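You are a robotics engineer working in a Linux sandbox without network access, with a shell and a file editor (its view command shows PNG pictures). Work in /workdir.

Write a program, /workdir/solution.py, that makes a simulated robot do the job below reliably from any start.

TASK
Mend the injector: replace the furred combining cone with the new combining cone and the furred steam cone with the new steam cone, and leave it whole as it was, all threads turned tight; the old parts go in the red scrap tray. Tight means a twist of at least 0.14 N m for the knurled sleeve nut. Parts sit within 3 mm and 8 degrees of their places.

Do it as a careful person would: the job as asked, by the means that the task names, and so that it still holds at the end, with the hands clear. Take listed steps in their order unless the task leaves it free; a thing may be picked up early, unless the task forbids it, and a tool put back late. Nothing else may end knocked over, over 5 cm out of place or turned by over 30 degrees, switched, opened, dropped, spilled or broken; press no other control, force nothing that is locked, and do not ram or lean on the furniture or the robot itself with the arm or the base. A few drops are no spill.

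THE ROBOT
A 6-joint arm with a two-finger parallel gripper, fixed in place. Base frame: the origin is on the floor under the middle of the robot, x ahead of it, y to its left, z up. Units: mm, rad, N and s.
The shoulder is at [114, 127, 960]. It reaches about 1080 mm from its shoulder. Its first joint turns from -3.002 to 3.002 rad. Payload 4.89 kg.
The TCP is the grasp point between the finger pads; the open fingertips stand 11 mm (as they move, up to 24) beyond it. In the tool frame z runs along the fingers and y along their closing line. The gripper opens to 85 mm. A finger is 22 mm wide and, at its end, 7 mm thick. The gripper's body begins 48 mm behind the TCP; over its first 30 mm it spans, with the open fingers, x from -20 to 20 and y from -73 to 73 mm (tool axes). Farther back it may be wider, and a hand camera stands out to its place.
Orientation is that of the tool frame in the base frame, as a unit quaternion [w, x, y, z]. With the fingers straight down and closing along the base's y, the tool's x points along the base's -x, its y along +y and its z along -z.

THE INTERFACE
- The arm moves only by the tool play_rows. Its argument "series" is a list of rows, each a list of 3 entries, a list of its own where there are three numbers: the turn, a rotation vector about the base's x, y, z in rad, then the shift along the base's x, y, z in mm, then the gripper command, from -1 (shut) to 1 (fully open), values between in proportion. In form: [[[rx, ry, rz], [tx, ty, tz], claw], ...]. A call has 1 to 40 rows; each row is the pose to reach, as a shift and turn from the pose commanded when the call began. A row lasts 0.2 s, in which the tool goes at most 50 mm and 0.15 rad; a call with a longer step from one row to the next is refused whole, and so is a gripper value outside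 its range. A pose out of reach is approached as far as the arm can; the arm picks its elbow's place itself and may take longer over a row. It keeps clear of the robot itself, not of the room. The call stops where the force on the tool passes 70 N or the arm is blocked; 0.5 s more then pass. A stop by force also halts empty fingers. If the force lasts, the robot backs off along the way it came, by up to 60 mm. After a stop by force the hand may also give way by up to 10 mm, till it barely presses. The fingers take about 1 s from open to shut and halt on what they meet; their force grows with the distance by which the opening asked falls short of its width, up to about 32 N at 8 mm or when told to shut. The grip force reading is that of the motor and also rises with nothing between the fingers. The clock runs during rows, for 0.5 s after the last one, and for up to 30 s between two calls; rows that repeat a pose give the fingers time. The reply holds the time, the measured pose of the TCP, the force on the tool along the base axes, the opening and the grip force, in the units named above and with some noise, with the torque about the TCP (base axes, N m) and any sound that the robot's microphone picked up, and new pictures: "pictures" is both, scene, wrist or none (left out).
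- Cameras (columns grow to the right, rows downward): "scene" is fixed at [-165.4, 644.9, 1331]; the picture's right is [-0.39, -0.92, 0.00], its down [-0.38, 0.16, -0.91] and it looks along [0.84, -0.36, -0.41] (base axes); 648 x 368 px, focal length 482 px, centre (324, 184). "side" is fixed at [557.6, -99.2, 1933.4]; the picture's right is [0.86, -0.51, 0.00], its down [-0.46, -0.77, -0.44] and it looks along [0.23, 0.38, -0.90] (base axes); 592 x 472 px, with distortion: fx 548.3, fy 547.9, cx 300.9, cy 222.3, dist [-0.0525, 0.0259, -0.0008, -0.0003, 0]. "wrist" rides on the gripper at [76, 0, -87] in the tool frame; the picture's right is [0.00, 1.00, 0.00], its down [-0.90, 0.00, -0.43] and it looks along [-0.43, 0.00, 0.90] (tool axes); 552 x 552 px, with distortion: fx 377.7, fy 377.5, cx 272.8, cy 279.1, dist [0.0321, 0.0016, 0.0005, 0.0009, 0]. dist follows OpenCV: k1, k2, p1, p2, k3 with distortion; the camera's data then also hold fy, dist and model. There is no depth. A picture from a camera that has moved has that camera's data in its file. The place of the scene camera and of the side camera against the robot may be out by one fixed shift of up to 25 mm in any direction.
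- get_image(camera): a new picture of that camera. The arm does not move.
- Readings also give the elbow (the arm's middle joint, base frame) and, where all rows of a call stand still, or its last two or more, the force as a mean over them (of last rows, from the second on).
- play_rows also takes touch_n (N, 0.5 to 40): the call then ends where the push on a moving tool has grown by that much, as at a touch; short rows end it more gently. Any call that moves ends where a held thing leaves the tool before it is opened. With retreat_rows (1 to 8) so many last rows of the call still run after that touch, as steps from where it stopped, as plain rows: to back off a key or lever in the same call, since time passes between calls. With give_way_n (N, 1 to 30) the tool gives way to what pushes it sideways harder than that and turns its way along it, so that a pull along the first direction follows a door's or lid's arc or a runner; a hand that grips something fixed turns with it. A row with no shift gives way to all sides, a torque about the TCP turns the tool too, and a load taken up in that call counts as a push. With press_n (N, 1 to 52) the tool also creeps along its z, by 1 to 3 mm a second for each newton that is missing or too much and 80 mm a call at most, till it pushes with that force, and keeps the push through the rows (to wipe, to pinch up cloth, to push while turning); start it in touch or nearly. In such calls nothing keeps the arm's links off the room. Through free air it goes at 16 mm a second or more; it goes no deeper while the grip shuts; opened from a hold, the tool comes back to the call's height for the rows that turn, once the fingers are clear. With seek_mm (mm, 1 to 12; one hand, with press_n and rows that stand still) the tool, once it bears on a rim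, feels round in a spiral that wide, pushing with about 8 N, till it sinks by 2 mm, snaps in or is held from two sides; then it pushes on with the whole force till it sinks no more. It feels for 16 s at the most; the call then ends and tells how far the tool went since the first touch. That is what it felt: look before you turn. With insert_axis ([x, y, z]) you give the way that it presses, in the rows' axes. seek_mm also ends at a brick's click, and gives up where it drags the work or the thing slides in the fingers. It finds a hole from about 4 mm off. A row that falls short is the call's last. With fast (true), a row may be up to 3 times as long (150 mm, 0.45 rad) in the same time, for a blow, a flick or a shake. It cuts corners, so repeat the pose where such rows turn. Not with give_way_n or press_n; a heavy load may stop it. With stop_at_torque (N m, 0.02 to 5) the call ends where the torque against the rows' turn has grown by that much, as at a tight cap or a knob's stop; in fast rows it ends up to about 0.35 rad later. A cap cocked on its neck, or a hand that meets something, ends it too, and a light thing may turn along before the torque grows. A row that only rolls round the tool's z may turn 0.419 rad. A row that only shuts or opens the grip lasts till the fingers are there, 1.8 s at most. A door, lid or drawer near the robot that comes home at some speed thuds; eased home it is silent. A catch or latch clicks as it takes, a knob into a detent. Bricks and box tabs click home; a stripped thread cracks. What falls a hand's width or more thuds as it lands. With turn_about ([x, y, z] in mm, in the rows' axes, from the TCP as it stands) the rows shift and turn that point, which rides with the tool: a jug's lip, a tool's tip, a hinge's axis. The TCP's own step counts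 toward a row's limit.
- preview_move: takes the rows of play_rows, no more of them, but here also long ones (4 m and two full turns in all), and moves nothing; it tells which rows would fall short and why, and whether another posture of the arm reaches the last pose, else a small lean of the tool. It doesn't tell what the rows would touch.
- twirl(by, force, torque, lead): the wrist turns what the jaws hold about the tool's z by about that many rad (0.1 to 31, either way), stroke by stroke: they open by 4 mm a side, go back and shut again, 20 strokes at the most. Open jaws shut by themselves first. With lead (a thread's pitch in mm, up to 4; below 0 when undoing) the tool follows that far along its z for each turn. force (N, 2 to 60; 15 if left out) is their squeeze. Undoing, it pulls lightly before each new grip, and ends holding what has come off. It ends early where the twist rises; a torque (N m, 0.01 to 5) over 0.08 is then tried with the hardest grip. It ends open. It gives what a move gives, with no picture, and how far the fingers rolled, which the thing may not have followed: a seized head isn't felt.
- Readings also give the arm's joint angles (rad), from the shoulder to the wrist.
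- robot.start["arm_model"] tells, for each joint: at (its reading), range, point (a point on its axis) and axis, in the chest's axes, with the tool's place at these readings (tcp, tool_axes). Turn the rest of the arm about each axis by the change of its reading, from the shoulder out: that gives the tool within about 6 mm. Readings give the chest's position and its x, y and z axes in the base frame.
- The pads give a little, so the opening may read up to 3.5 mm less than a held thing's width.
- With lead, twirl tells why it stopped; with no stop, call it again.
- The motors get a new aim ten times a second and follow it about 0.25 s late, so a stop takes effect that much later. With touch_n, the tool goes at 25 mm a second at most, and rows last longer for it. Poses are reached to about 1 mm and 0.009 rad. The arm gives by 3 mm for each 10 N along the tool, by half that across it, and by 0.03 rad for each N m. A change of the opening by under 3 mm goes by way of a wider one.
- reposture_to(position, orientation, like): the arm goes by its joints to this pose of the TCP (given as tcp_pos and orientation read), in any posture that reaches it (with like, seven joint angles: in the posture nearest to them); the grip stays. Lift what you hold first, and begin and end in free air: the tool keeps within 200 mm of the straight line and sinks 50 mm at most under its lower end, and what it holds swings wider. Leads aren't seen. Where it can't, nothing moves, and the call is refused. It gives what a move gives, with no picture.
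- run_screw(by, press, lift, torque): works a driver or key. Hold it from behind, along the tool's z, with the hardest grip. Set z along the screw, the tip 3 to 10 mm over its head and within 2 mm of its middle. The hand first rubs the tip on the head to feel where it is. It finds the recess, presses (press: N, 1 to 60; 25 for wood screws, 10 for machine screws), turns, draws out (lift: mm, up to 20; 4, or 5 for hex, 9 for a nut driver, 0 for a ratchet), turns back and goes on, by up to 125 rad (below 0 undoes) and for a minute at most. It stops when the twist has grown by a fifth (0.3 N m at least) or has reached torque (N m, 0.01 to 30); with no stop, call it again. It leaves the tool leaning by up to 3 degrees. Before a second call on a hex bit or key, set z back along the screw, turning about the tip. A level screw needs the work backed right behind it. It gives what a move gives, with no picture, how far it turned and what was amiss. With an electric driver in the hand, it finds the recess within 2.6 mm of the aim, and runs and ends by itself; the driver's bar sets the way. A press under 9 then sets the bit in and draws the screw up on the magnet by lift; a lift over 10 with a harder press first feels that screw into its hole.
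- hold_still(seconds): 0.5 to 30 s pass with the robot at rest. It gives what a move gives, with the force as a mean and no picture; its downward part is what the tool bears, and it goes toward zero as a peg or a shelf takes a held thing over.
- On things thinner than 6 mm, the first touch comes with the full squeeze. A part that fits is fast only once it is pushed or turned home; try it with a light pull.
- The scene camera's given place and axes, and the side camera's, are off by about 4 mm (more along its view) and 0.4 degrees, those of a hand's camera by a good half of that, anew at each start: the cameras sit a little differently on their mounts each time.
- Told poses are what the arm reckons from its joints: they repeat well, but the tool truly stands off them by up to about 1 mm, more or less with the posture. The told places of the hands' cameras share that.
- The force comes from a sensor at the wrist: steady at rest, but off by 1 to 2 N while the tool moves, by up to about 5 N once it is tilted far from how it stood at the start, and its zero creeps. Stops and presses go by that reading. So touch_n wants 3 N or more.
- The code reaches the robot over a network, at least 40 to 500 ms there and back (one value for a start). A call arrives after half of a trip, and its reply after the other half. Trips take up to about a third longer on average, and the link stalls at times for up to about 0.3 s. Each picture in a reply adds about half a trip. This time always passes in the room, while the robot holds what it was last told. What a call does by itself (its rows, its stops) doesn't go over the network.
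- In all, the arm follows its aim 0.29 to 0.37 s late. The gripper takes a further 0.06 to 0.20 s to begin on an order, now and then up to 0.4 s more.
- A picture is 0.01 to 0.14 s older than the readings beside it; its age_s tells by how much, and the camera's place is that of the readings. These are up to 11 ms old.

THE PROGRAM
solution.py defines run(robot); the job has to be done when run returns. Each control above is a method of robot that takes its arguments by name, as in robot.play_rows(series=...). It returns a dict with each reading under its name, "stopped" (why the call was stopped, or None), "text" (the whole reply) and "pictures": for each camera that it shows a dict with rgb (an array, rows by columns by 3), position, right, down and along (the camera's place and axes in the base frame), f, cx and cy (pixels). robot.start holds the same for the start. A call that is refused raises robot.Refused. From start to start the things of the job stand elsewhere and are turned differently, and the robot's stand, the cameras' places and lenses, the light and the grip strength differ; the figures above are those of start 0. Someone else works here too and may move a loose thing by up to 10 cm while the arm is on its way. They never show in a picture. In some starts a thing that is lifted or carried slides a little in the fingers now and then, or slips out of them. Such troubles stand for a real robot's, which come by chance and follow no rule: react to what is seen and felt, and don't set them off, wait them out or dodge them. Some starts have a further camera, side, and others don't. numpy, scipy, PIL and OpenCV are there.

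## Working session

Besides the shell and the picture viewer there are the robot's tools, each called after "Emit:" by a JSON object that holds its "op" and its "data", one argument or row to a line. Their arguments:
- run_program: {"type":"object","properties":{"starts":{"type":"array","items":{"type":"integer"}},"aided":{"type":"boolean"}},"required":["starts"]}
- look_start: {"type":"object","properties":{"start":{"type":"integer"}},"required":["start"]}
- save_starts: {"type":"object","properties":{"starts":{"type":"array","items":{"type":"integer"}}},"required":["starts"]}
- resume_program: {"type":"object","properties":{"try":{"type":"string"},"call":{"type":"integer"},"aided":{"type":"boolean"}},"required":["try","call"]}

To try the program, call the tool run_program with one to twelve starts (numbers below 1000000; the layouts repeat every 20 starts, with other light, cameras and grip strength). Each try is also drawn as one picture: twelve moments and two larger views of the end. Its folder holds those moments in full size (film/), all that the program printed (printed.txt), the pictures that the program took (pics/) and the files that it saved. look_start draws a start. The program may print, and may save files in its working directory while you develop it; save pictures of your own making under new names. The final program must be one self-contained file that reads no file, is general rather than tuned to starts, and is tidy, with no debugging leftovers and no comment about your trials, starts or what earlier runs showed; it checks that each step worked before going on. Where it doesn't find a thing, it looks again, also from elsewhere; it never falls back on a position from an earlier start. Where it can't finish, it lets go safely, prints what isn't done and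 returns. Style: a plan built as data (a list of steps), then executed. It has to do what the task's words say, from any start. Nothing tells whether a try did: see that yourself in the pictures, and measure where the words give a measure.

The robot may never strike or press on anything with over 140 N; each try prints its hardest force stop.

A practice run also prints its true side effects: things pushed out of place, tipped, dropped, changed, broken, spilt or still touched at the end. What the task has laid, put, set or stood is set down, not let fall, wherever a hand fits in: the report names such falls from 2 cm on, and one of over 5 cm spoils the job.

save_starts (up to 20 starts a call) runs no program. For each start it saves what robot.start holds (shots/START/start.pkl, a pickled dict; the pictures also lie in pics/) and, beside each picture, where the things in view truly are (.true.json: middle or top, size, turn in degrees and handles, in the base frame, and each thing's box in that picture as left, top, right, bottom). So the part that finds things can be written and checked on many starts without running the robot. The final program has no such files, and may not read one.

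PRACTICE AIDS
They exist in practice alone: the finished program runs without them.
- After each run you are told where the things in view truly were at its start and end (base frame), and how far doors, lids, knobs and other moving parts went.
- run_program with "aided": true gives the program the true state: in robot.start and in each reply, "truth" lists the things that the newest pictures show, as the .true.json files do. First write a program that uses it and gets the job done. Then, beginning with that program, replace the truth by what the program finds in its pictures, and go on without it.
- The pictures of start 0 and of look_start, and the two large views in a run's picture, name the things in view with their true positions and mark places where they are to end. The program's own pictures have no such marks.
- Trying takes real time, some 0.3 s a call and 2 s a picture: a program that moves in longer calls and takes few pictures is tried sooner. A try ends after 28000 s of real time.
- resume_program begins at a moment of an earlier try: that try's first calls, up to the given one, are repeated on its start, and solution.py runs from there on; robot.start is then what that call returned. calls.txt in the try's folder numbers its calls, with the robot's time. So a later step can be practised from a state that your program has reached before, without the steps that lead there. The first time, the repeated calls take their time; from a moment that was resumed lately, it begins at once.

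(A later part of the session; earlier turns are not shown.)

Emit:
{"op": "run_program", "data": {
  "starts": [90,91,92,93,94,95,96,97,98,99,100,101]
}}

```text
start 90: the program ran to its end; ended at 749 s after 297 calls; force stops 0; side effects: none; picture: runs/036_start90/film.png
truly, at the start (base frame, mm): injector body middle [678.0, 606.0, 899.0], turned -28.0 degrees; new combining cone middle [479.0, 497.0, 874.0], turned -68.0 degrees; new steam cone middle [577.0, 586.0, 871.0], turned 114.0 degrees; knurled sleeve nut middle [678.0, 606.0, 951.0], turned -28.0 degrees; red scrap tray top [436.0, 608.0, 864.0], turned 139.0 degrees; red scrap tray middle [436.0, 608.0, 874.0], turned -41.0 degrees; cone board middle [676.0, 402.0, 873.0], turned -42.0 degrees
truly, at the end (base frame, mm): injector body middle [678.0, 606.0, 899.0], turned -27.0 degrees; new combining cone middle [679.0, 606.0, 938.0], turned -138.0 degrees; new steam cone middle [679.0, 606.0, 956.0], turned -21.0 degrees; knurled sleeve nut middle [678.0, 606.0, 951.0], turned 39.0 degrees; furred combining cone middle [416.0, 627.0, 878.0], turned 47.0 degrees; furred steam cone middle [457.0, 590.0, 875.0], turned -24.0 degrees; red scrap tray top [436.0, 608.0, 864.0], turned 139.0 degrees; red scrap tray middle [436.0, 608.0, 874.0], turned -41.0 degrees; cone board middle [676.0, 402.0, 873.0], turned -42.0 degrees; cross slide handwheel middle [728.0, 731.0, 998.0], turned to 0.0 degrees (shut 0.0, open 360.0); tool post lever middle [776.0, 812.0, 1101.0], turned to 0.0 degrees (shut 0.0, open 90.0)
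truly, parts that move: whistle valve lever turns from 0 (shut) to 12 (open) degrees: -0 at the start, -0 to -0 on the way, -0 at the end; cross slide handwheel turns from 0 (shut) to 360 (open) degrees: 0 at the start, 0 to 0 on the way, 0 at the end; direction switch turns from -45 (shut) to 45 (open) degrees: 45 at the start, 45 to 45 on the way, 45 at the end; tool post lever turns from 0 (shut) to 90 (open) degrees: 0 at the start, 0 to 0 on the way, 0 at the end; speed dial turns from -120 (shut) to 120 (open) degrees: 40 at the start, 40 to 40 on the way, 40 at the end; red stop button slides from 0 (shut) to 5 (open) mm: -0 at the start, -0 to -0 on the way, -0 at the end; large carriage handwheel turns from 0 (shut) to 360 (open) degrees: -0 at the start, -0 to -0 on the way, -0 at the end; top slide slides from -8 (shut) to 30 (open) mm: -0 at the start, -0 to -0 on the way, -0 at the end
fit the new combining cone: the fingers did not close on the new combining cone
The injector is mended.

start 91: the program ran to its end; ended at 645 s after 244 calls; force stops 0; side effects: none; picture: runs/036_start91/film.png
truly, at the start (base frame, mm): injector body middle [597.0, 668.0, 899.0], turned -45.0 degrees; new combining cone middle [667.0, 613.0, 874.0], turned 86.0 degrees; new steam cone middle [613.0, 500.0, 871.0], turned 115.0 degrees; knurled sleeve nut middle [597.0, 668.0, 951.0], turned -45.0 degrees; red scrap tray top [491.0, 796.0, 864.0], turned 133.0 degrees
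truly, at the end (base frame, mm): injector body middle [597.0, 667.0, 899.0], turned -45.0 degrees; new combining cone middle [597.0, 667.0, 938.0], turned 10.0 degrees; new steam cone middle [597.0, 667.0, 956.0], turned 114.0 degrees; knurled sleeve nut middle [597.0, 667.0, 951.0], turned 65.0 degrees; furred combining cone middle [481.0, 788.0, 878.0], turned 164.0 degrees; furred steam cone middle [500.0, 768.0, 875.0], turned -45.0 degrees; red scrap tray top [491.0, 796.0, 864.0], turned 133.0 degrees; cone board middle [679.0, 509.0, 873.0], turned -45.0 degrees; red scrap tray middle [491.0, 796.0, 874.0], turned -47.0 degrees
truly, parts that move: whistle valve lever turns from 0 (shut) to 12 (open) degrees: -0 at the start, -0 to -0 on the way, -0 at the end; cross slide handwheel turns from 0 (shut) to 360 (open) degrees: 0 at the start, 0 to 0 on the way, 0 at the end; large carriage handwheel turns from 0 (shut) to 360 (open) degrees: -0 at the start, -0 to -0 on the way, -0 at the end; feed lever turns from 0 (shut) to 50 (open) degrees: 0 at the start, 0 to 0 on the way, 0 at the end; tool post lever turns from 0 (shut) to 90 (open) degrees: 0 at the start, 0 to 0 on the way, 0 at the end; top slide slides from -8 (shut) to 30 (open) mm: -0 at the start, -0 to -0 on the way, -0 at the end; small top slide handwheel turns from 0 (shut) to 360 (open) degrees: -0 at the start, -0 to -0 on the way, -0 at the end; cross slide slides from -20 (shut) to 12 (open) mm: 0 at the start, 0 to 0 on the way, 0 at the end
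The injector is mended.

start 92: the program ran to its end; ended at 594 s after 244 calls; force stops 0; side effects: none; picture: runs/036_start92/film.png
truly, at the start (base frame, mm): injector body middle [549.0, 623.0, 899.0], turned -85.0 degrees; new combining cone middle [571.0, 453.0, 874.0], turned -138.0 degrees; new steam cone middle [521.0, 510.0, 871.0], turned -136.0 degrees; knurled sleeve nut middle [549.0, 623.0, 951.0], turned -85.0 degrees; red scrap tray top [439.0, 754.0, 864.0], turned 150.0 degrees
truly, at the end (base frame, mm): injector body middle [549.0, 623.0, 899.0], turned -85.0 degrees; new combining cone middle [549.0, 623.0, 938.0], turned -138.0 degrees; new steam cone middle [549.0, 623.0, 956.0], turned -111.0 degrees; knurled sleeve nut middle [549.0, 623.0, 951.0], turned -19.0 degrees; furred combining cone middle [417.0, 766.0, 878.0], turned -99.0 degrees; furred steam cone middle [466.0, 742.0, 875.0], turned -144.0 degrees; red scrap tray top [439.0, 754.0, 864.0], turned 150.0 degrees; cone board middle [686.0, 500.0, 873.0], turned -29.0 degrees; red scrap tray middle [439.0, 754.0, 874.0], turned -30.0 degrees
truly, parts that move: whistle valve lever turns from 0 (shut) to 12 (open) degrees: -0 at the start, -0 to -0 on the way, -0 at the end; cross slide handwheel turns from 0 (shut) to 360 (open) degrees: 0 at the start, 0 to 0 on the way, 0 at the end; tool post lever turns from 0 (shut) to 90 (open) degrees: 0 at the start, 0 to 0 on the way, 0 at the end; large carriage handwheel turns from 0 (shut) to 360 (open) degrees: -0 at the start, -0 to -0 on the way, -0 at the end; feed lever turns from 0 (shut) to 50 (open) degrees: 0 at the start, 0 to 0 on the way, 0 at the end; top slide slides from -8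 (shut) to 30 (open) mm: -0 at the start, -0 to -0 on the way, -0 at the end; small top slide handwheel turns from 0 (shut) to 360 (open) degrees: -0 at the start, -0 to -0 on the way, -0 at the end; cross slide slides from -20 (shut) to 12 (open) mm: 0 at the start, 0 to 0 on the way, 0 at the end
The injector is mended.

start 93: the program ran to its end; ended at 555 s after 243 calls; force stops 0; side effects: none; picture: runs/036_start93/film.png
truly, at the start (base frame, mm): injector body middle [666.0, 569.0, 899.0], turned -44.0 degrees; new combining cone middle [753.0, 531.0, 874.0], turned -36.0 degrees; new steam cone middle [786.0, 318.0, 871.0], turned -144.0 degrees; knurled sleeve nut middle [666.0, 569.0, 951.0], turned -44.0 degrees; red scrap tray top [512.0, 700.0, 864.0], turned 133.0 degrees
truly, at the end (base frame, mm): injector body middle [666.0, 569.0, 899.0], turned -44.0 degrees; new combining cone middle [666.0, 568.0, 938.0], turned -21.0 degrees; new steam cone middle [665.0, 568.0, 956.0], turned -168.0 degrees; knurled sleeve nut middle [666.0, 569.0, 951.0], turned 108.0 degrees; furred combining cone middle [493.0, 723.0, 878.0], turned 16.0 degrees; furred steam cone middle [531.0, 682.0, 875.0], turned 31.0 degrees; red scrap tray top [512.0, 700.0, 864.0], turned 133.0 degrees; red scrap tray middle [512.0, 700.0, 874.0], turned -47.0 degrees; cone board middle [803.0, 396.0, 873.0], turned -43.0 degrees
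truly, parts that move: whistle valve lever turns from 0 (shut) to 12 (open) degrees: -0 at the start, -0 to -0 on the way, -0 at the end; cross slide handwheel turns from 0 (shut) to 360 (open) degrees: 0 at the start, 0 to 0 on the way, 0 at the end; large carriage handwheel turns from 0 (shut) to 360 (open) degrees: -0 at the start, -0 to -0 on the way, -0 at the end; feed lever turns from 0 (shut) to 50 (open) degrees: 0 at the start, 0 to 0 on the way, 0 at the end; tool post lever turns from 0 (shut) to 90 (open) degrees: 0 at the start, 0 to 0 on the way, 0 at the end; top slide slides from -8 (shut) to 30 (open) mm: -0 at the start, -0 to -0 on the way, -0 at the end; direction switch turns from -45 (shut) to 45 (open) degrees: 45 at the start, 45 to 45 on the way, 45 at the end; small top slide handwheel turns from 0 (shut) to 360 (open) degrees: -0 at the start, -0 to -0 on the way, -0 at the end
The injector is mended.

start 94: the program ran to its end; ended at 671 s after 268 calls; force stops 0; side effects: none; picture: runs/036_start94/film.png
truly, at the start (base frame, mm): injector body middle [566.0, 558.0, 899.0], turned -50.0 degrees; new combining cone middle [754.0, 380.0, 867.0], turned -115.0 degrees; new steam cone middle [633.0, 509.0, 871.0], turned 64.0 degrees; knurled sleeve nut middle [566.0, 558.0, 951.0], turned -50.0 degrees; red scrap tray top [458.0, 667.0, 864.0], turned 131.0 degrees; red scrap tray middle [458.0, 667.0, 874.0], turned -49.0 degrees; cone board middle [674.0, 424.0, 873.0], turned -34.0 degrees
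truly, at the end (base frame, mm): injector body middle [566.0, 558.0, 899.0], turned -50.0 degrees; new combining cone middle [566.0, 558.0, 938.0], turned -74.0 degrees; knurled sleeve nut middle [566.0, 558.0, 951.0], turned 19.0 degrees; furred combining cone middle [450.0, 696.0, 878.0], turned -140.0 degrees; furred steam cone middle [470.0, 677.0, 875.0], turned -35.0 degrees; red scrap tray top [458.0, 667.0, 864.0], turned 131.0 degrees; cone board middle [674.0, 424.0, 873.0], turned -34.0 degrees; red scrap tray middle [458.0, 667.0, 874.0], turned -49.0 degrees
truly, parts that move: whistle valve lever turns from 0 (shut) to 12 (open) degrees: -0 at the start, -0 to -0 on the way, -0 at the end; cross slide handwheel turns from 0 (shut) to 360 (open) degrees: 0 at the start, 0 to 0 on the way, 0 at the end; large carriage handwheel turns from 0 (shut) to 360 (open) degrees: -0 at the start, -0 to -0 on the way, -0 at the end; feed lever turns from 0 (shut) to 50 (open) degrees: 0 at the start, 0 to 0 on the way, 0 at the end; tool post lever turns from 0 (shut) to 90 (open) degrees: 0 at the start, 0 to 0 on the way, 0 at the end; top slide slides from -8 (shut) to 30 (open) mm: -0 at the start, -0 to -0 on the way, -0 at the end; small top slide handwheel turns from 0 (shut) to 360 (open) degrees: -0 at the start, -0 to -0 on the way, -0 at the end; cross slide slides from -20 (shut) to 12 (open) mm: 0 at the start, 0 to 0 on the way, 0 at the end
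The injector is mended.

start 95: the program ran to its end; ended at 719 s after 285 calls; force stops 0; side effects: none; picture: runs/036_start95/film.png
truly, at the start (base frame, mm): injector body middle [719.0, 514.0, 899.0], turned -32.0 degrees; new combining cone middle [768.0, 251.0, 884.0], turned -95.0 degrees; new steam cone middle [765.0, 396.0, 871.0], turned 60.0 degrees; knurled sleeve nut middle [719.0, 514.0, 951.0], turned -32.0 degrees; red scrap tray top [518.0, 524.0, 864.0], turned 124.0 degrees
truly, at the end (base frame, mm): injector body middle [719.0, 514.0, 899.0], turned -32.0 degrees; new combining cone middle [719.0, 514.0, 938.0], turned -66.0 degrees; new steam cone middle [719.0, 515.0, 956.0], turned 30.0 degrees; knurled sleeve nut middle [719.0, 514.0, 951.0], turned 31.0 degrees; furred combining cone middle [497.0, 546.0, 878.0], turned 46.0 degrees; furred steam cone middle [534.0, 500.0, 875.0], turned 37.0 degrees; red scrap tray top [518.0, 524.0, 864.0], turned 124.0 degrees; red scrap tray middle [518.0, 524.0, 874.0], turned -56.0 degrees; cone board middle [727.0, 297.0, 873.0], turned -37.0 degrees; cross slide handwheel middle [835.0, 625.0, 998.0], turned to 0.0 degrees (shut 0.0, open 360.0)
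truly, parts that move: whistle valve lever turns from 0 (shut) to 12 (open) degrees: -0 at the start, -0 to -0 on the way, -0 at the end; direction switch turns from -45 (shut) to 45 (open) degrees: 45 at the start, 45 to 45 on the way, 45 at the end; speed dial turns from -120 (shut) to 120 (open) degrees: 40 at the start, 40 to 40 on the way, 40 at the end; red stop button slides from 0 (shut) to 5 (open) mm: -0 at the start, -0 to -0 on the way, -0 at the end; cross slide handwheel turns from 0 (shut) to 360 (open) degrees: 0 at the start, 0 to 0 on the way, 0 at the end; green start button slides from 0 (shut) to 5 (open) mm: -0 at the start, -0 to -0 on the way, -0 at the end; tool post lever turns from 0 (shut) to 90 (open) degrees: 0 at the start, 0 to 0 on the way, 0 at the end; large carriage handwheel turns from 0 (shut) to 360 (open) degrees: -0 at the start, -0 to -0 on the way, -0 at the end
screw the sleeve nut on tight: the sleeve nut does not go on
The injector is mended.

start 96: the program ran to its end; ended at 763 s after 294 calls; force stops 0; side effects: none; picture: runs/036_start96/film.png
truly, at the start (base frame, mm): injector body middle [543.0, 492.0, 899.0], turned -23.0 degrees; new combining cone middle [608.0, 388.0, 874.0], turned 158.0 degrees; new steam cone middle [754.0, 357.0, 881.0], turned -132.0 degrees; knurled sleeve nut middle [543.0, 492.0, 951.0], turned -23.0 degrees; red scrap tray top [414.0, 655.0, 864.0], turned 137.0 degrees; cone board middle [682.0, 380.0, 873.0], turned -52.0 degrees; red scrap tray middle [414.0, 655.0, 874.0], turned -43.0 degrees
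truly, at the end (base frame, mm): injector body middle [543.0, 492.0, 899.0], turned -23.0 degrees; new combining cone middle [542.0, 492.0, 938.0], turned 74.0 degrees; new steam cone middle [543.0, 492.0, 956.0], turned -98.0 degrees; knurled sleeve nut middle [543.0, 492.0, 951.0], turned 101.0 degrees; furred combining cone middle [448.0, 647.0, 878.0], turned -8.0 degrees; furred steam cone middle [426.0, 668.0, 875.0], turned 97.0 degrees; red scrap tray top [414.0, 655.0, 864.0], turned 137.0 degrees; cone board middle [682.0, 380.0, 873.0], turned -52.0 degrees; red scrap tray middle [414.0, 655.0, 874.0], turned -43.0 degrees
truly, parts that move: whistle valve lever turns from 0 (shut) to 12 (open) degrees: -0 at the start, -0 to -0 on the way, -0 at the end; cross slide handwheel turns from 0 (shut) to 360 (open) degrees: 0 at the start, 0 to 0 on the way, 0 at the end; large carriage handwheel turns from 0 (shut) to 360 (open) degrees: -0 at the start, -0 to -0 on the way, -0 at the end; feed lever turns from 0 (shut) to 50 (open) degrees: 0 at the start, 0 to 0 on the way, 0 at the end; tool post lever turns from 0 (shut) to 90 (open) degrees: 0 at the start, 0 to 0 on the way, 0 at the end; top slide slides from -8 (shut) to 30 (open) mm: -0 at the start, -0 to -0 on the way, -0 at the end; direction switch turns from -45 (shut) to 45 (open) degrees: 45 at the start, 45 to 45 on the way, 45 at the end; tailstock clamp lever turns from 0 (shut) to 60 (open) degrees: 0 at the start, 0 to 0 on the way, 0 at the end
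fit the new combining cone: the fingers did not close on the new combining cone
The injector is mended.

start 97: the program ran to its end; ended at 689 s after 293 calls; force stops 0; side effects: none; picture: runs/036_start97/film.png
truly, at the start (base frame, mm): injector body middle [689.0, 484.0, 899.0], turned -67.0 degrees; new combining cone middle [793.0, 240.0, 874.0], turned 147.0 degrees; new steam cone middle [759.0, 442.0, 866.0], turned 38.0 degrees; knurled sleeve nut middle [689.0, 484.0, 951.0], turned -67.0 degrees; red scrap tray top [561.0, 602.0, 864.0], turned 148.0 degrees
truly, at the end (base frame, mm): injector body middle [688.0, 484.0, 899.0], turned -67.0 degrees; new combining cone middle [689.0, 484.0, 938.0], turned -170.0 degrees; new steam cone middle [688.0, 483.0, 956.0], turned -159.0 degrees; knurled sleeve nut middle [688.0, 484.0, 951.0], turned 33.0 degrees; furred combining cone middle [540.0, 617.0, 878.0], turned -82.0 degrees; furred steam cone middle [586.0, 588.0, 875.0], turned -112.0 degrees; red scrap tray top [561.0, 602.0, 864.0], turned 148.0 degrees; red scrap tray middle [561.0, 602.0, 874.0], turned -32.0 degrees; cone board middle [817.0, 363.0, 873.0], turned -46.0 degrees
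truly, parts that move: whistle valve lever turns from 0 (shut) to 12 (open) degrees: -0 at the start, -0 to -0 on the way, -0 at the end; cross slide handwheel turns from 0 (shut) to 360 (open) degrees: 0 at the start, 0 to 0 on the way, 0 at the end; large carriage handwheel turns from 0 (shut) to 360 (open) degrees: -0 at the start, -0 to -0 on the way, -0 at the end; feed lever turns from 0 (shut) to 50 (open) degrees: 0 at the start, 0 to 0 on the way, 0 at the end; tool post lever turns from 0 (shut) to 90 (open) degrees: 0 at the start, 0 to 0 on the way, 0 at the end; top slide slides from -8 (shut) to 30 (open) mm: -0 at the start, -0 to -0 on the way, -0 at the end; small top slide handwheel turns from 0 (shut) to 360 (open) degrees: -0 at the start, -0 to -0 on the way, -0 at the end; tailstock clamp lever turns from 0 (shut) to 60 (open) degrees: 0 at the start, 0 to 0 on the way, 0 at the end
fit the new steam cone: the new steam cone slipped out of the fingers
The injector is mended.

start 98: the program ran to its end; ended at 565 s after 245 calls; force stops 0; side effects: none; picture: runs/036_start98/film.png
truly, at the start (base frame, mm): injector body middle [564.0, 668.0, 899.0], turned -83.0 degrees; new combining cone middle [678.0, 426.0, 884.0], turned 135.0 degrees; new steam cone middle [694.0, 524.0, 871.0], turned 68.0 degrees; knurled sleeve nut middle [564.0, 668.0, 951.0], turned -83.0 degrees; red scrap tray top [373.0, 781.0, 864.0], turned 101.0 degrees; cone board middle [635.0, 474.0, 873.0], turned -50.0 degrees
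truly, at the end (base frame, mm): injector body middle [564.0, 668.0, 899.0], turned -83.0 degrees; new combining cone middle [564.0, 668.0, 938.0], turned 151.0 degrees; new steam cone middle [564.0, 668.0, 956.0], turned 68.0 degrees; knurled sleeve nut middle [564.0, 668.0, 951.0], turned 124.0 degrees; furred combining cone middle [368.0, 809.0, 878.0], turned -68.0 degrees; furred steam cone middle [379.0, 753.0, 875.0], turned -37.0 degrees; red scrap tray top [373.0, 781.0, 864.0], turned 101.0 degrees; cone board middle [635.0, 474.0, 873.0], turned -50.0 degrees; red scrap tray middle [373.0, 781.0, 874.0], turned -79.0 degrees
truly, parts that move: cross slide handwheel turns from 0 (shut) to 360 (open) degrees: 0 at the start, 0 to 0 on the way, 0 at the end; whistle valve lever turns from 0 (shut) to 12 (open) degrees: -0 at the start, -0 to -0 on the way, -0 at the end; tool post lever turns from 0 (shut) to 90 (open) degrees: 0 at the start, 0 to 0 on the way, 0 at the end; large carriage handwheel turns from 0 (shut) to 360 (open) degrees: -0 at the start, -0 to -0 on the way, -0 at the end; feed lever turns from 0 (shut) to 50 (open) degrees: 0 at the start, 0 to 0 on the way, 0 at the end; top slide slides from -8 (shut) to 30 (open) mm: -0 at the start, -0 to -0 on the way, -0 at the end; small top slide handwheel turns from 0 (shut) to 360 (open) degrees: -0 at the start, -0 to -0 on the way, -0 at the end; cross slide slides from -20 (shut) to 12 (open) mm: 0 at the start, 0 to 0 on the way, 0 at the end
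The injector is mended.

start 99: the program ran to its end; ended at 674 s after 244 calls; force stops 0; side effects: none; picture: runs/036_start99/film.png
truly, at the start (base frame, mm): injector body middle [595.0, 599.0, 899.0], turned -34.0 degrees; new combining cone middle [586.0, 432.0, 874.0], turned -162.0 degrees; new steam cone middle [654.0, 437.0, 881.0], turned 131.0 degrees; knurled sleeve nut middle [595.0, 599.0, 951.0], turned -34.0 degrees; red scrap tray top [433.0, 713.0, 864.0], turned 117.0 degrees; red scrap tray middle [433.0, 713.0, 874.0], turned -63.0 degrees
truly, at the end (base frame, mm): injector body middle [595.0, 599.0, 899.0], turned -34.0 degrees; new combining cone middle [595.0, 600.0, 938.0], turned -147.0 degrees; new steam cone middle [594.0, 600.0, 956.0], turned 86.0 degrees; knurled sleeve nut middle [595.0, 599.0, 951.0], turned 46.0 degrees; furred combining cone middle [422.0, 738.0, 878.0], turned 36.0 degrees; furred steam cone middle [447.0, 686.0, 875.0], turned 27.0 degrees; red scrap tray top [433.0, 713.0, 864.0], turned 117.0 degrees; cone board middle [688.0, 435.0, 873.0], turned -48.0 degrees; red scrap tray middle [433.0, 713.0, 874.0], turned -63.0 degrees
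truly, parts that move: cross slide handwheel turns from 0 (shut) to 360 (open) degrees: 0 at the start, 0 to 0 on the way, 0 at the end; whistle valve lever turns from 0 (shut) to 12 (open) degrees: -0 at the start, -0 to -0 on the way, -0 at the end; tool post lever turns from 0 (shut) to 90 (open) degrees: 0 at the start, 0 to 0 on the way, 0 at the end; large carriage handwheel turns from 0 (shut) to 360 (open) degrees: -0 at the start, -0 to -0 on the way, -0 at the end; feed lever turns from 0 (shut) to 50 (open) degrees: 0 at the start, 0 to 0 on the way, 0 at the end; top slide slides from -8 (shut) to 30 (open) mm: -0 at the start, -0 to -0 on the way, -0 at the end; small top slide handwheel turns from 0 (shut) to 360 (open) degrees: -0 at the start, -0 to -0 on the way, -0 at the end; cross slide slides from -20 (shut) to 12 (open) mm: 0 at the start, 0 to 0 on the way, 0 at the end
The injector is mended.

start 100: the program ran to its end; ended at 743 s after 310 calls; force stops 0; side effects: none; picture: runs/036_start100/film.png
truly, at the start (base frame, mm): injector body middle [649.0, 509.0, 899.0], turned -5.0 degrees; new combining cone middle [688.0, 314.0, 874.0], turned 82.0 degrees; new steam cone middle [748.0, 408.0, 881.0], turned -176.0 degrees; knurled sleeve nut middle [649.0, 509.0, 951.0], turned -5.0 degrees; red scrap tray top [528.0, 674.0, 864.0], turned 166.0 degrees
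truly, at the end (base frame, mm): injector body middle [649.0, 509.0, 899.0], turned -5.0 degrees; new combining cone middle [649.0, 509.0, 938.0], turned 97.0 degrees; new steam cone middle [649.0, 509.0, 956.0], turned 158.0 degrees; knurled sleeve nut middle [649.0, 509.0, 951.0], turned -110.0 degrees; furred combining cone middle [501.0, 683.0, 878.0], turned -5.0 degrees; furred steam cone middle [556.0, 669.0, 875.0], turned -35.0 degrees; red scrap tray top [528.0, 674.0, 864.0], turned 166.0 degrees; cone board middle [778.0, 350.0, 873.0], turned -50.0 degrees; red scrap tray middle [528.0, 674.0, 874.0], turned -14.0 degrees
truly, parts that move: whistle valve lever turns from 0 (shut) to 12 (open) degrees: -0 at the start, -0 to -0 on the way, -0 at the end; cross slide handwheel turns from 0 (shut) to 360 (open) degrees: 0 at the start, 0 to 0 on the way, 0 at the end; large carriage handwheel turns from 0 (shut) to 360 (open) degrees: -0 at the start, -0 to -0 on the way, -0 at the end; feed lever turns from 0 (shut) to 50 (open) degrees: 0 at the start, 0 to 0 on the way, 0 at the end; tool post lever turns from 0 (shut) to 90 (open) degrees: 0 at the start, 0 to 0 on the way, 0 at the end; top slide slides from -8 (shut) to 30 (open) mm: -0 at the start, -0 to -0 on the way, -0 at the end; small top slide handwheel turns from 0 (shut) to 360 (open) degrees: -0 at the start, -0 to -0 on the way, -0 at the end; cross slide slides from -20 (shut) to 12 (open) mm: 0 at the start, 0 to 0 on the way, 0 at the end
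screw the sleeve nut on tight: the sleeve nut was not found
screw the sleeve nut on tight: the sleeve nut was not found
The injector is mended.

start 101: the program ran to its end; ended at 969 s after 370 calls; force stops 0; side effects: none; picture: runs/036_start101/film.png
truly, at the start (base frame, mm): injector body middle [675.0, 556.0, 899.0], turned -41.0 degrees; new combining cone middle [581.0, 506.0, 874.0], turned -52.0 degrees; new steam cone middle [712.0, 614.0, 871.0], turned 24.0 degrees; knurled sleeve nut middle [675.0, 556.0, 951.0], turned -41.0 degrees; red scrap tray top [558.0, 716.0, 864.0], turned 126.0 degrees; red scrap tray middle [558.0, 716.0, 874.0], turned -54.0 degrees
truly, at the end (base frame, mm): injector body middle [676.0, 561.0, 899.0], turned -46.0 degrees; new combining cone middle [676.0, 561.0, 938.0], turned -72.0 degrees; new steam cone middle [676.0, 562.0, 956.0], turned 19.0 degrees; knurled sleeve nut middle [676.0, 561.0, 951.0], turned 84.0 degrees; furred combining cone middle [532.0, 732.0, 878.0], turned -26.0 degrees; furred steam cone middle [576.0, 695.0, 875.0], turned 4.0 degrees; red scrap tray top [558.0, 716.0, 864.0], turned 126.0 degrees; red scrap tray middle [558.0, 716.0, 874.0], turned -54.0 degrees; cone board middle [825.0, 438.0, 873.0], turned -74.0 degrees
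truly, parts that move: whistle valve lever turns from 0 (shut) to 12 (open) degrees: -0 at the start, -0 to -0 on the way, -0 at the end; cross slide handwheel turns from 0 (shut) to 360 (open) degrees: 0 at the start, 0 to 0 on the way, 0 at the end; large carriage handwheel turns from 0 (shut) to 360 (open) degrees: -0 at the start, -0 to -0 on the way, -0 at the end; feed lever turns from 0 (shut) to 50 (open) degrees: 0 at the start, 0 to 0 on the way, 0 at the end; tool post lever turns from 0 (shut) to 90 (open) degrees: 0 at the start, 0 to 0 on the way, 0 at the end; top slide slides from -8 (shut) to 30 (open) mm: -0 at the start, -0 to -0 on the way, -0 at the end; direction switch turns from -45 (shut) to 45 (open) degrees: 45 at the start, 45 to 45 on the way, 45 at the end; cross slide slides from -20 (shut) to 12 (open) mm: 0 at the start, 0 to 0 on the way, 0 at the end
screw the sleeve nut on tight: the sleeve nut does not come tight
The injector is mended.
```

```bash
cd /workdir && md5sum solution.py final_c.py && wc -l solution.py && ls runs/036_start101 && cat runs/036_start101/printed.txt && wc -l runs/036_start101/calls.txt && cat runs/036_start100/printed.txt
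```

```text
ad8deeae3599c7d60f6acb54f00a6b8e  solution.py
ad8deeae3599c7d60f6acb54f00a6b8e  final_c.py
1607 solution.py
calls.txt
film
film.png
pics
printed.txt
solution.py
screw the sleeve nut on tight: the sleeve nut does not come tight
The injector is mended.
370 runs/036_start101/calls.txt
screw the sleeve nut on tight: the sleeve nut was not found
screw the sleeve nut on tight: the sleeve nut was not found
The injector is mended.
```

```bash
cd /workdir && wc -l src/*.py && cat src/6_*.py | head -420
```

```text
  285 src/1_model.py
  381 src/2_vision.py
  126 src/3_bench.py
  159 src/4_arm.py
  189 src/5_planner.py
  424 src/6_job.py
   43 src/7_plan.py
 1607 total
# ---------------------------------------------------------------- the job

class Job:
    """What is known of the work, and the actions that the plan is made of."""

    def __init__(self, robot):
        self.arm, self.reach = Arm(robot), Reach(robot.start)
        self.start = self.arm.tool
        self.pictures = robot.start["pictures"]
        self.optics = Optics(self.pictures["wrist"])
        self.bench = self.planner = None
        self.injector = None  # the foot of its axis
        self.stack = [BODY, OLD_COMBINING, OLD_STEAM, NUT]
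        self.poses = {}       # of the loose parts, as last seen or put down
        self.fallen_in = set()
        self.balked = None    # the last grip, if it failed
        self.surveys = 0

    # ------------------------------------------------------------ moving and looking

    def go(self, goal):
        if self.planner:
            self.arm.follow(self.planner.route(goal))
        else:
            self.arm.follow(path_through([self.reach.blendable(self.arm.tool), self.reach.blendable(goal)]))

    def over(self, tool):
        """The pose from which the hand comes straight down; higher with a load, which may slide in the fingers."""
        return self.reach.above(tool, HOVER + (self.arm.load.part.shape.head / 2 if self.arm.load else 0))

    def rise(self):
        if stopped := self.arm.slide_to(self.over(self.arm.tool), 8):
            raise Mishap(f"lifting was stopped ({stopped})")

    def look(self, goal=None):
        if goal is not None:
            self.go(goal)
        picture = self.arm.picture()
        return View(picture, self.arm.tool, self.arm.opening, self.optics)

    def adopt(self, bench):
        self.bench, self.planner = bench, Planner(self.arm, self.reach, bench)
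        foot = bench.slabs[BASE].centre
        if self.injector is None or np.linalg.norm(foot - self.injector) > 5:
            self.injector = foot
        for part, pose in self.poses.items():
            self.note(part, pose)

    def survey(self, centre, height):
        """Views of the bench from a row of stations high over it; each survey stands somewhere else."""
        along = (0, 65, -65)[self.surveys % 3]
        self.surveys += 1
        distance = np.hypot(*centre[:2])
        stations = []
        for offset, lean in ((260, 0), (130, 0.22), (0, 0), (-130, 0.22), (-260, 0)):
            yaw = heading(centre) + (offset + along) / distance
            place = min(distance - 90, 760) * level(yaw) + UP * (height + TALL + 45)
            stations.append(ToolPose(place, tool_axes(yaw, lean)))
        if not self.arm.load:
            self.arm.set_opening(0)
        if heading(self.arm.tool.tcp) < heading(centre):
            stations.reverse()
        return [self.look(station) for station in stations]

    def map_afresh(self):
        self.rise()
        self.adopt(Bench(self.survey(self.injector, self.bench.height), self.injector, self.bench.height, self.bench))

    def spot_face(self, view, shape, guess, reach):
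        spot, clarity = spot_rings(view, shape, guess, reach)
        if clarity < LEAST_CLARITY:
            raise Mishap("a part is no longer where it was")
        return spot

    def sight_injector(self):
        """Look down on the top of the injector, and follow it if it has shifted."""
        face = self.injector + UP * self.bench.top
        self.arm.set_opening(45)
        view = self.look(ToolPose(face + UP * HOVER, tool_axes(heading(face))))
        spot = self.spot_face(view, self.stack[-1].shape, face, 6)
        if np.linalg.norm(spot - face) > 1.5:
            self.injector = self.injector + spot - face

    def feel_top(self, highest, force=None):
        """Touch the top of the injector with shut fingers, and press on it if asked; gives its z."""
        self.arm.set_opening(0)
        tips = straight_hold(0, 0)
        goal = self.planner.upright(tips, self.injector + UP * highest)
        self.go(self.reach.above(goal, 12))
        if not self.arm.feel_to(shifted(goal, -UP * min(highest - CASTING.seat + 4, 62)), 1.5):
            raise Mishap("the injector is no longer where it was")
        height = held_pose(self.arm.tool, tips).at[2]
        if force:
            self.arm.press(force)
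            self.arm.slide_to(shifted(self.arm.tool, UP * 6), 3)
            self.arm.feel_to(shifted(self.arm.tool, -UP * 12), 1.5)
            height = held_pose(self.arm.tool, tips).at[2]
        self.rise()
        return height

    def note(self, part, pose):
        """Enter a loose part in the map."""
        radius = part.shape.radius if is_on_end(pose) else part.shape.length / 2
        self.poses[part] = pose
        self.bench.forget_loose(middle(part.shape, pose), part.shape.length / 2)
        self.bench.loose.append(Post(crest(part.shape, pose), radius + 1))

    def others(self, part):
        return self.bench.fixtures + [(other.shape, pose) for other, pose in self.poses.items() if other is not part]

    def inspect(self, part, spot):
        """The exact pose of the part near a spot, or None if something else lies there."""
        views = [self.look(goal) for goal in self.planner.vantages(spot, 3)]
        floors, others = self.bench.floors(spot), self.others(part)
        pose, overlap = fit_part(views, part, spot, floors, others)
        accounted_for = (part, *self.poses, *self.stack)
        rivals = [rival for rival in PARTS if rival.colour == part.colour and rival not in accounted_for]
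        least = LEAST_OVERLAP - 0.1 * (floors.max() >= self.bench.height + BASE.height)  # brass mirrors the blue base
        if overlap < max([least] + [fit_part(views, rival, spot, floors, others)[1] for rival in rivals]):
            return None
        if part is NUT:
            pose = right_way_round(views, pose)
        if is_upright(pose):
            spots = [spot_rings(view, part.shape, pose.at, 3)[0] for view in views]
            face, miss = triangulate(views, spots, pose.at[2], 0.5)
            pose = Pose(face, -UP) if miss < 1 else pose
        return pose

    def likely_spots(self, part):
        """The survey's patches of the part's colour that may be the part, the likeliest first."""
        rated, others = [], self.others(part)
        for spot in self.bench.spots(part.colour, others):
            overlap = fit_part(self.bench.views, part, spot, self.bench.floors(spot), others)[1]
            if overlap > 0.2:
                rated.append((overlap - np.linalg.norm(spot - self.injector) / 1000, spot))
        return [spot for _, spot in sorted(rated, key=lambda rating: -rating[0])]

    def on_injector(self, part):
        return part is self.stack[-1] or self.bench.top > self.stack[-1].shape.seat + 4

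    def locate(self, part):
        """The pose of a part that is on the injector, where it was last, or among the survey's patches."""
        if self.on_injector(part):
            return Pose(self.injector + UP * self.bench.top, -UP)
        known = self.poses.pop(part, None)
        for spot in [middle(part.shape, known)] if known else self.likely_spots(part)[:4]:
            if pose := self.inspect(part, spot):
                self.note(part, pose)
                return pose
        raise Mishap(f"the {part.name} was not found")

    # ------------------------------------------------------------ handling parts

    def last_look(self, part, pose):
        """Make sure from right over a standing part that it is still there, and correct its place."""
        tool = self.arm.tool
        if not is_upright(pose) or self.bench.sight_room(tool.tcp + tool.axes @ self.arm.eye, pose.at) < 0:
            return pose
        return Pose(self.spot_face(self.look(), part.shape, pose.at, 6), pose.axis)

    def close_on(self, part, pose, grasp):
        """Come down round a part and shut the fingers; gives the hold."""
        self.balked = grasp
        if self.arm.feel_to(shifted(grasp, UP * 4), 4) or self.arm.feel_to(grasp, 1.5):
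            if self.arm.tool.tcp[2] > grasp.tcp[2] + 3:
                raise Mishap(f"the fingers met something on the way to the {part.name}")
            self.arm.slide_to(shifted(self.arm.tool, UP * 1.5), 1.5)
        hold = hold_of(self.arm.tool, part.shape, pose)
        self.arm.set_opening(0)
        if not self.arm.spans(hold, 1.8):
            self.arm.set_opening(max(hold.jaws, self.arm.opening + 6))
            raise Mishap(f"the fingers did not close on the {part.name}")
        self.balked = None
        return hold

    def drag_clear(self, shape, pose):
        """Drag a part out of a corner under the shut fingertips."""
        start, stroke = self.planner.stroke(shape, pose)
        self.arm.set_opening(0)
        self.go(self.over(start))
        if not self.arm.feel_to(shifted(start, UP * 4), 4) and self.arm.feel_to(shifted(start, -UP * 6), 1.5):
            self.arm.play([(np.zeros(3), stroke * share - UP * 1.2) for share in np.linspace(0, 1, 12)])

    def pick(self, part, seen, most_cant):
        shape, threaded = part.shape, part is NUT and self.on_injector(part)
        self.poses.pop(part, None)
        if threaded:
            grasp = self.planner.upright(straight_hold(shape.width, shape.depths[0]), seen.at, STROKE)
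        else:
            grasp = self.planner.grasp(shape, seen, most_cant, self.balked)
        if grasp is None:
            self.drag_clear(shape, seen)
            raise Mishap(f"there was no room for the fingers round the {part.name}")
        self.arm.set_opening(hold_of(grasp, shape, seen).jaws)
        self.go(self.over(grasp))
        pose = self.last_look(part, seen)
        hold = self.close_on(part, pose, shifted(grasp, pose.at - seen.at))
        if threaded:
            self.injector = self.injector + pose.at - seen.at
            self.undo_thread()
        self.arm.load = Load(part, hold)
        self.bench.forget_loose(middle(shape, pose), shape.length / 2)
        if part is self.stack[-1]:
            self.stack.pop()
        self.bench.top = self.stack[-1].shape.seat
        self.rise()

    def feel_axis(self):
        """The gripped nut centres the hand on the injector's axis, along the line on which the fingers close."""
        closing = self.arm.tool.axes[:, 1] * (1, 1, 0)
        self.injector = self.injector + closing * ((self.arm.tool.tcp - self.injector) @ closing)

    def turn_nut(self, height, angle, rows, **options):
        """Turn the gripped nut, following its thread from a height; gives why it stopped, or None."""
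        self.feel_axis()
        stopped = self.arm.roll(np.append(self.injector[:2], height), angle, angle * THREAD_LEAD, rows, **options)
        self.feel_axis()
        return stopped

    def grip_anew(self, height, angle):
        """Let go of the nut, wind the hand back by an angle and grip again at a height."""
        self.arm.set_opening(SLEEVE.width + JAW_GAP + 2)
        self.arm.roll(np.append(self.injector[:2], height), angle, 0, int(abs(angle) / 0.38) + 2)
        self.arm.set_opening(0)

    def undo_thread(self):
        """Unscrew the gripped nut until a light pull lifts it."""
        height = self.arm.tool.tcp[2]
        if self.bench.top > SLEEVE.seat + 2 and self.arm.gives_to_pull():
            return
        for _ in range(MOST_STROKES):
            self.turn_nut(height, STROKE, 16)
            if self.arm.gives_to_pull():
                return
            height += STROKE * THREAD_LEAD
            self.grip_anew(height, -STROKE)
        self.arm.set_opening(SLEEVE.width + JAW_GAP)
        raise Mishap("the sleeve nut does not come off")

    def tighten_thread(self):
        """Screw the gripped nut down until it is snug and has then stopped two slow turns; tells whether it has."""
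        height, unwound, stops = self.arm.tool.tcp[2], self.reach.posture(self.arm.tool).roll, 0
        for _ in range(MOST_STROKES):
            angle, torque = (0.58, TIGHT_TORQUE) if stops else (STROKE, SNUG_TORQUE)
            stops = stops + 1 if self.turn_nut(height - SCREWING_PUSH, -angle, 40, stop_at_torque=torque) else 0
            if stops == 3:
                self.turn_nut(height - SCREWING_PUSH, -LAST_NIP, 8)
                return True
            self.grip_anew(height, self.reach.posture(self.arm.tool).roll - unwound)
        return False

    def lower(self, goal, margin):
        """Bring the held part over a goal and down until it bears, slowly over the last stretch."""
        self.go(self.over(goal))
        if not (self.arm.feel_to(shifted(goal, UP * margin), 4) or self.arm.feel_to(shifted(goal, -UP * 8), 1.5)):
            raise Mishap(f"the {self.arm.load.part.name} met nothing to rest on")

    def release(self):
        self.arm.set_opening(self.arm.load.hold.jaws)
        self.rise()

    def has_slid_to(self, pose):
        """Whether the held part shows at this pose rather than where it was gripped."""
        part, hold = self.arm.load
        silhouettes = Silhouettes([self.look()], part, middle(part.shape, pose), self.others(part))
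        return silhouettes.gain(pose) >= silhouettes.gain(held_pose(self.arm.tool, hold))

    def set_down(self, goal, just_mapped=False):
        """Let go once the part bears; if it does so early, it has slid down in the fingers or met something new."""
        part, hold = self.arm.load
        rest = held_pose(goal, hold)
        self.lower(goal, 14)
        if self.arm.tool.tcp[2] > goal.tcp[2] + 14 and not (just_mapped or self.has_slid_to(rest)):
            raise Mishap(f"something is in the way of the {part.name}")
        self.note(part, rest)
        self.release()

    def put_aside(self, just_mapped=False):
        self.set_down(self.planner.placement(self.planner.spare_spots(24)), just_mapped)

    def take(self, part, most_cant):
        """Get the part into the hand at no more than this cant, setting it down in between if need be."""
        for _ in range(4):
            self.pick(part, self.locate(part), most_cant)
            if self.arm.load.hold.cant <= most_cant:
                return
            self.put_aside()
        raise Mishap(f"the {part.name} could not be gripped the right way round")

    def bring_onto_injector(self, part, most_cant, way_in, sweep=0.0):
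        """Fetch the part and press it lightly onto the injector; if it was left there askew, start afresh."""
        if self.on_injector(part):
            self.park(part)
        self.sight_injector()
        self.take(part, most_cant)
        goal = self.planner.upright(self.arm.load.hold, self.injector + UP * part.shape.seat, sweep)
        self.lower(goal, way_in + 8)
        self.arm.press(SEATING_FORCE)
        if self.arm.tool.tcp[2] > goal.tcp[2] + way_in - 2:
            self.arm.press(SEATING_FORCE, seek_mm=4)
        if self.arm.tool.tcp[2] > goal.tcp[2] + way_in - 2:
            raise Mishap(f"the {part.name} does not go on")

    def draw_nearer(self):
        """Slide the injector a little towards the robot, from the very end of the arm's reach."""
        pose = Pose(self.injector + UP * CASTING.seat, -UP)
        grasp = self.planner.grasp(CASTING, pose, np.pi)
        if grasp is None:
            raise Mishap("the injector is out of reach")
        self.arm.set_opening(CASTING.width + 2 * JAW_GAP)
        self.go(self.over(grasp))
        if self.arm.feel_to(grasp, 4):
            raise Mishap(f"the fingers met something on the way to the {BODY.name}")
        self.arm.set_opening(0)
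        inward = -level(heading(self.injector - self.reach.origin))
        self.arm.play([(np.zeros(3), 4 * UP + distance * inward) for distance in range(0, 41, 4)])
        self.arm.set_opening(CASTING.width + 2 * JAW_GAP)
        self.map_afresh()

    def check_seated(self, part, force=None):
        self.bench.top = part.shape.seat
        self.bench.top = self.feel_top(part.shape.seat + 10, force) - self.bench.height
        if abs(self.bench.top - part.shape.seat) > 1.5:
            raise Mishap(f"the {part.name} sits {self.bench.top - part.shape.seat:+.1f} mm off its seat")
        self.stack.append(part)

    # ------------------------------------------------------------ steps

    def find_bench(self):
        """Look out over the room, first where the scene camera points, until tray and injector show."""
        camera = self.pictures["scene"]
        aim = heading(np.array(camera["position"]) + 1100 * np.array(camera["along"]))
        self.arm.set_opening(0)
        views, area, heights = [], Area(np.zeros(3), 1300, 5), self.start.tcp[2] - np.arange(180, 520, 7)
        for turn in (0.05, 0.25, 0.45, 0.7, -0.2, -0.5, -0.8, -1.1, 1.0, 1.3, 1.6):
            yaw = np.clip(aim + turn, -2.5, 2.5)
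            views.append(self.look(ToolPose(620 * level(yaw) + UP * (self.start.tcp[2] + 60), tool_axes(yaw, 0.3))))
            height = len(views) > 2 and find_bench_height(views, area, heights)
            if height and (base := find_slab(views, BASE, area, height)):
                views = self.survey(base.centre, height + 10)
                height = find_bench_height(views, Area(base.centre, 480, 3), height + np.arange(-42, 43, 3)) or height
                return self.adopt(Bench(views, base.centre, height))
        raise Mishap("the injector and the scrap tray were not found")

    def calibrate(self):
        """Learn the camera's mount and the bench's height by viewing and touching the sleeve nut."""
        face, outward = self.injector + UP * SLEEVE.seat, heading(self.injector)
        views, spots = [], []
        self.arm.set_opening(45)
        stations = ((0, 110, 50), (1.5, 100, 40), (1.5, 50, 10), (0, 50, 10), (-1.5, 50, 10), (-1.5, 100, 40))
        for turn, height, inward in stations:
            views.append(self.look(ToolPose(face + UP * height - inward * level(outward), tool_axes(outward + turn))))
            spots.append(self.spot_face(views[-1], SLEEVE, face, 16 if len(views) < 3 else 9))
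            face = triangulate(views, spots, face[2], 5)[0]
        pixels = [view.pixels(spot) for view, spot in zip(views, spots)]
        face = solve_mount(views, pixels, face, 20)[0]
        self.injector = face - UP * SLEEVE.seat
        face[2] = self.feel_top(SLEEVE.seat + 8)
        face, misfit = solve_mount(views, pixels, face, 0.2)
        if misfit > 1:
            self.optics.mount[:] = 0
            raise Mishap("the views of the sleeve nut disagree")
        for view in self.bench.views:
            view.place_camera()
        self.injector = face - UP * SLEEVE.seat
        self.adopt(Bench(self.bench.views, self.injector, self.injector[2]))

    def park(self, part):
        self.take(part, np.pi)
        self.put_aside()

    def scrap(self, part):
        """Stand the part in the tray; if it has fallen in there, make one try to set it down properly."""
        pose = self.locate(part)
        if self.bench.in_tray(middle(part.shape, pose)):
            if part in self.fallen_in:
                return
            self.fallen_in.add(part)
        self.pick(part, pose, np.pi)
        goal = self.planner.placement(self.bench.tray_spots())
        spot = middle(part.shape, held_pose(goal, self.arm.load.hold))
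        surroundings = np.append(spot[:2], self.bench.height) + 26 * spokes(UP, 32)
        if self.look(self.over(goal)).share("red", surroundings) < 0.6:
            raise Mishap("the scrap tray has been moved")
        self.set_down(goal)
        if self.look().share("furred", spot + grid(*[np.arange(-24, 25, 2)] * 2, [0])) < 0.015:
            raise Mishap(f"the {part.name} does not show in the tray")

    def fit(self, part):
        self.bring_onto_injector(part, MOST_CANT, part.shape.length - part.shape.head)
        self.release()
        self.check_seated(part, SEATING_FORCE)

    def screw_on(self, part):
        self.bring_onto_injector(part, 0.06, 16, -STROKE)
        self.arm.load = None
        tight = self.tighten_thread()
        self.arm.set_opening(part.shape.width + JAW_GAP)
        self.rise()
        if not tight:
            raise Mishap(f"the {part.name} does not come tight")
        self.check_seated(part)

    def withdraw(self):
        """Leave the hand empty and clear of the work."""
        if self.bench:
            self.rise()
            if self.arm.load:
                self.put_aside()
            yaw = heading(self.injector)
            self.go(ToolPose(self.injector - 220 * level(yaw) + UP * (TALL + 20), tool_axes(yaw)))

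    def regroup(self):
        """After a mishap: back off, find out afresh where everything is and empty the hand."""
        if self.bench:
            self.map_afresh()
            if self.arm.load:
                self.put_aside(just_mapped=True)
            highest = ToolPose(self.injector + UP * (SLEEVE.seat + 34), tool_axes(heading(self.injector)))
            if self.reach.posture(highest).slack < 3:
```

```bash
cd /workdir && cut -c1-170 runs/036_start101/calls.txt | sed -n 215,370p
```

```text
215 528.1 s play_rows
216 529.9 s play_rows
217 534.4 s play_rows
218 536.2 s play_rows
219 538.2 s play_rows
220 539.8 s play_rows
221 544.3 s play_rows
222 545.9 s play_rows
223 547.7 s play_rows
224 549.2 s play_rows
225 558.2 s play_rows
226 560.2 s play_rows
227 561.8 s play_rows
228 563.8 s play_rows
229 567.1 s play_rows
230 569.5 s play_rows
231 571.5 s play_rows
232 573.2 s play_rows
233 576.5 s play_rows
234 578.5 s play_rows
235 580.6 s play_rows
236 582.4 s play_rows
237 587.8 s play_rows
238 589.5 s play_rows
239 591.6 s play_rows
240 593.2 s play_rows
241 598.2 s play_rows
242 601.0 s play_rows
243 603.0 s play_rows
244 604.6 s play_rows
245 607.7 s play_rows
246 609.8 s play_rows
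247 611.3 s play_rows
248 612.9 s play_rows
249 621.8 s play_rows
250 624.0 s play_rows
251 625.6 s play_rows
252 627.1 s play_rows
253 631.5 s play_rows
254 633.9 s play_rows
255 635.9 s play_rows
256 637.5 s play_rows
257 641.2 s play_rows
258 643.4 s play_rows
259 645.4 s play_rows
260 647.0 s play_rows
261 649.8 s play_rows
262 652.4 s play_rows
263 655.0 s play_rows
264 656.7 s play_rows
265 660.8 s play_rows
266 662.0 s play_rows
267 664.2 s play_rows
268 665.4 s play_rows
269 667.6 s play_rows
270 668.7 s play_rows
271 670.9 s play_rows
272 672.1 s play_rows
273 674.3 s play_rows
274 675.4 s play_rows
275 679.8 s play_rows
276 686.7 s play_rows
277 689.3 s play_rows
278 690.9 s play_rows
279 695.8 s play_rows
280 696.9 s play_rows
281 700.9 s play_rows
282 702.7 s play_rows
283 704.2 s play_rows
284 708.4 s play_rows
285 710.0 s play_rows
286 711.2 s play_rows
287 712.7 s play_rows
288 716.3 s play_rows
289 717.9 s play_rows
290 722.0 s play_rows
291 723.6 s play_rows
292 724.8 s play_rows
293 726.4 s play_rows
294 729.9 s play_rows
295 731.5 s play_rows
296 735.7 s play_rows
297 737.2 s play_rows
298 738.4 s play_rows
299 740.0 s play_rows
300 743.5 s play_rows
301 745.1 s play_rows
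302 749.3 s play_rows
303 750.8 s play_rows
304 754.0 s play_rows
305 757.7 s play_rows
306 761.9 s play_rows
307 765.4 s play_rows
308 766.8 s hold_still
309 768.2 s play_rows
310 770.8 s play_rows
311 772.5 s play_rows
312 776.8 s play_rows
313 778.0 s play_rows
314 781.0 s play_rows
315 782.2 s play_rows
316 784.7 s play_rows
317 785.8 s play_rows
318 790.1 s play_rows
319 791.3 s play_rows
320 793.4 s play_rows
321 795.1 s play_rows
322 796.2 s play_rows
323 800.0 s play_rows
324 802.0 s play_rows
325 803.5 s play_rows
326 806.7 s play_rows
327 812.9 s play_rows
328 814.7 s play_rows
329 818.5 s play_rows
330 822.7 s play_rows
331 824.1 s hold_still
332 826.3 s play_rows
333 840.9 s play_rows
334 843.3 s play_rows
335 846.9 s play_rows
336 848.7 s play_rows
337 858.4 s play_rows
338 860.2 s play_rows
339 863.8 s play_rows
340 865.4 s play_rows
341 877.9 s play_rows
342 880.0 s play_rows
343 883.5 s play_rows
344 885.5 s play_rows
345 894.5 s play_rows
346 896.5 s play_rows
347 900.1 s play_rows
348 901.7 s play_rows
349 910.7 s play_rows
350 912.7 s play_rows
351 916.2 s play_rows
352 917.8 s play_rows
353 925.5 s play_rows
354 927.0 s play_rows
355 929.9 s play_rows
356 931.4 s play_rows
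357 937.5 s play_rows
358 939.5 s play_rows
359 940.9 s play_rows
360 942.5 s play_rows
361 944.0 s play_rows
362 946.5 s play_rows
363 948.4 s play_rows
364 951.0 s play_rows
365 952.8 s play_rows
366 957.1 s play_rows
367 961.6 s play_rows
368 964.2 s play_rows
369 966.6 s play_rows
370 969.3 s play_rows
```

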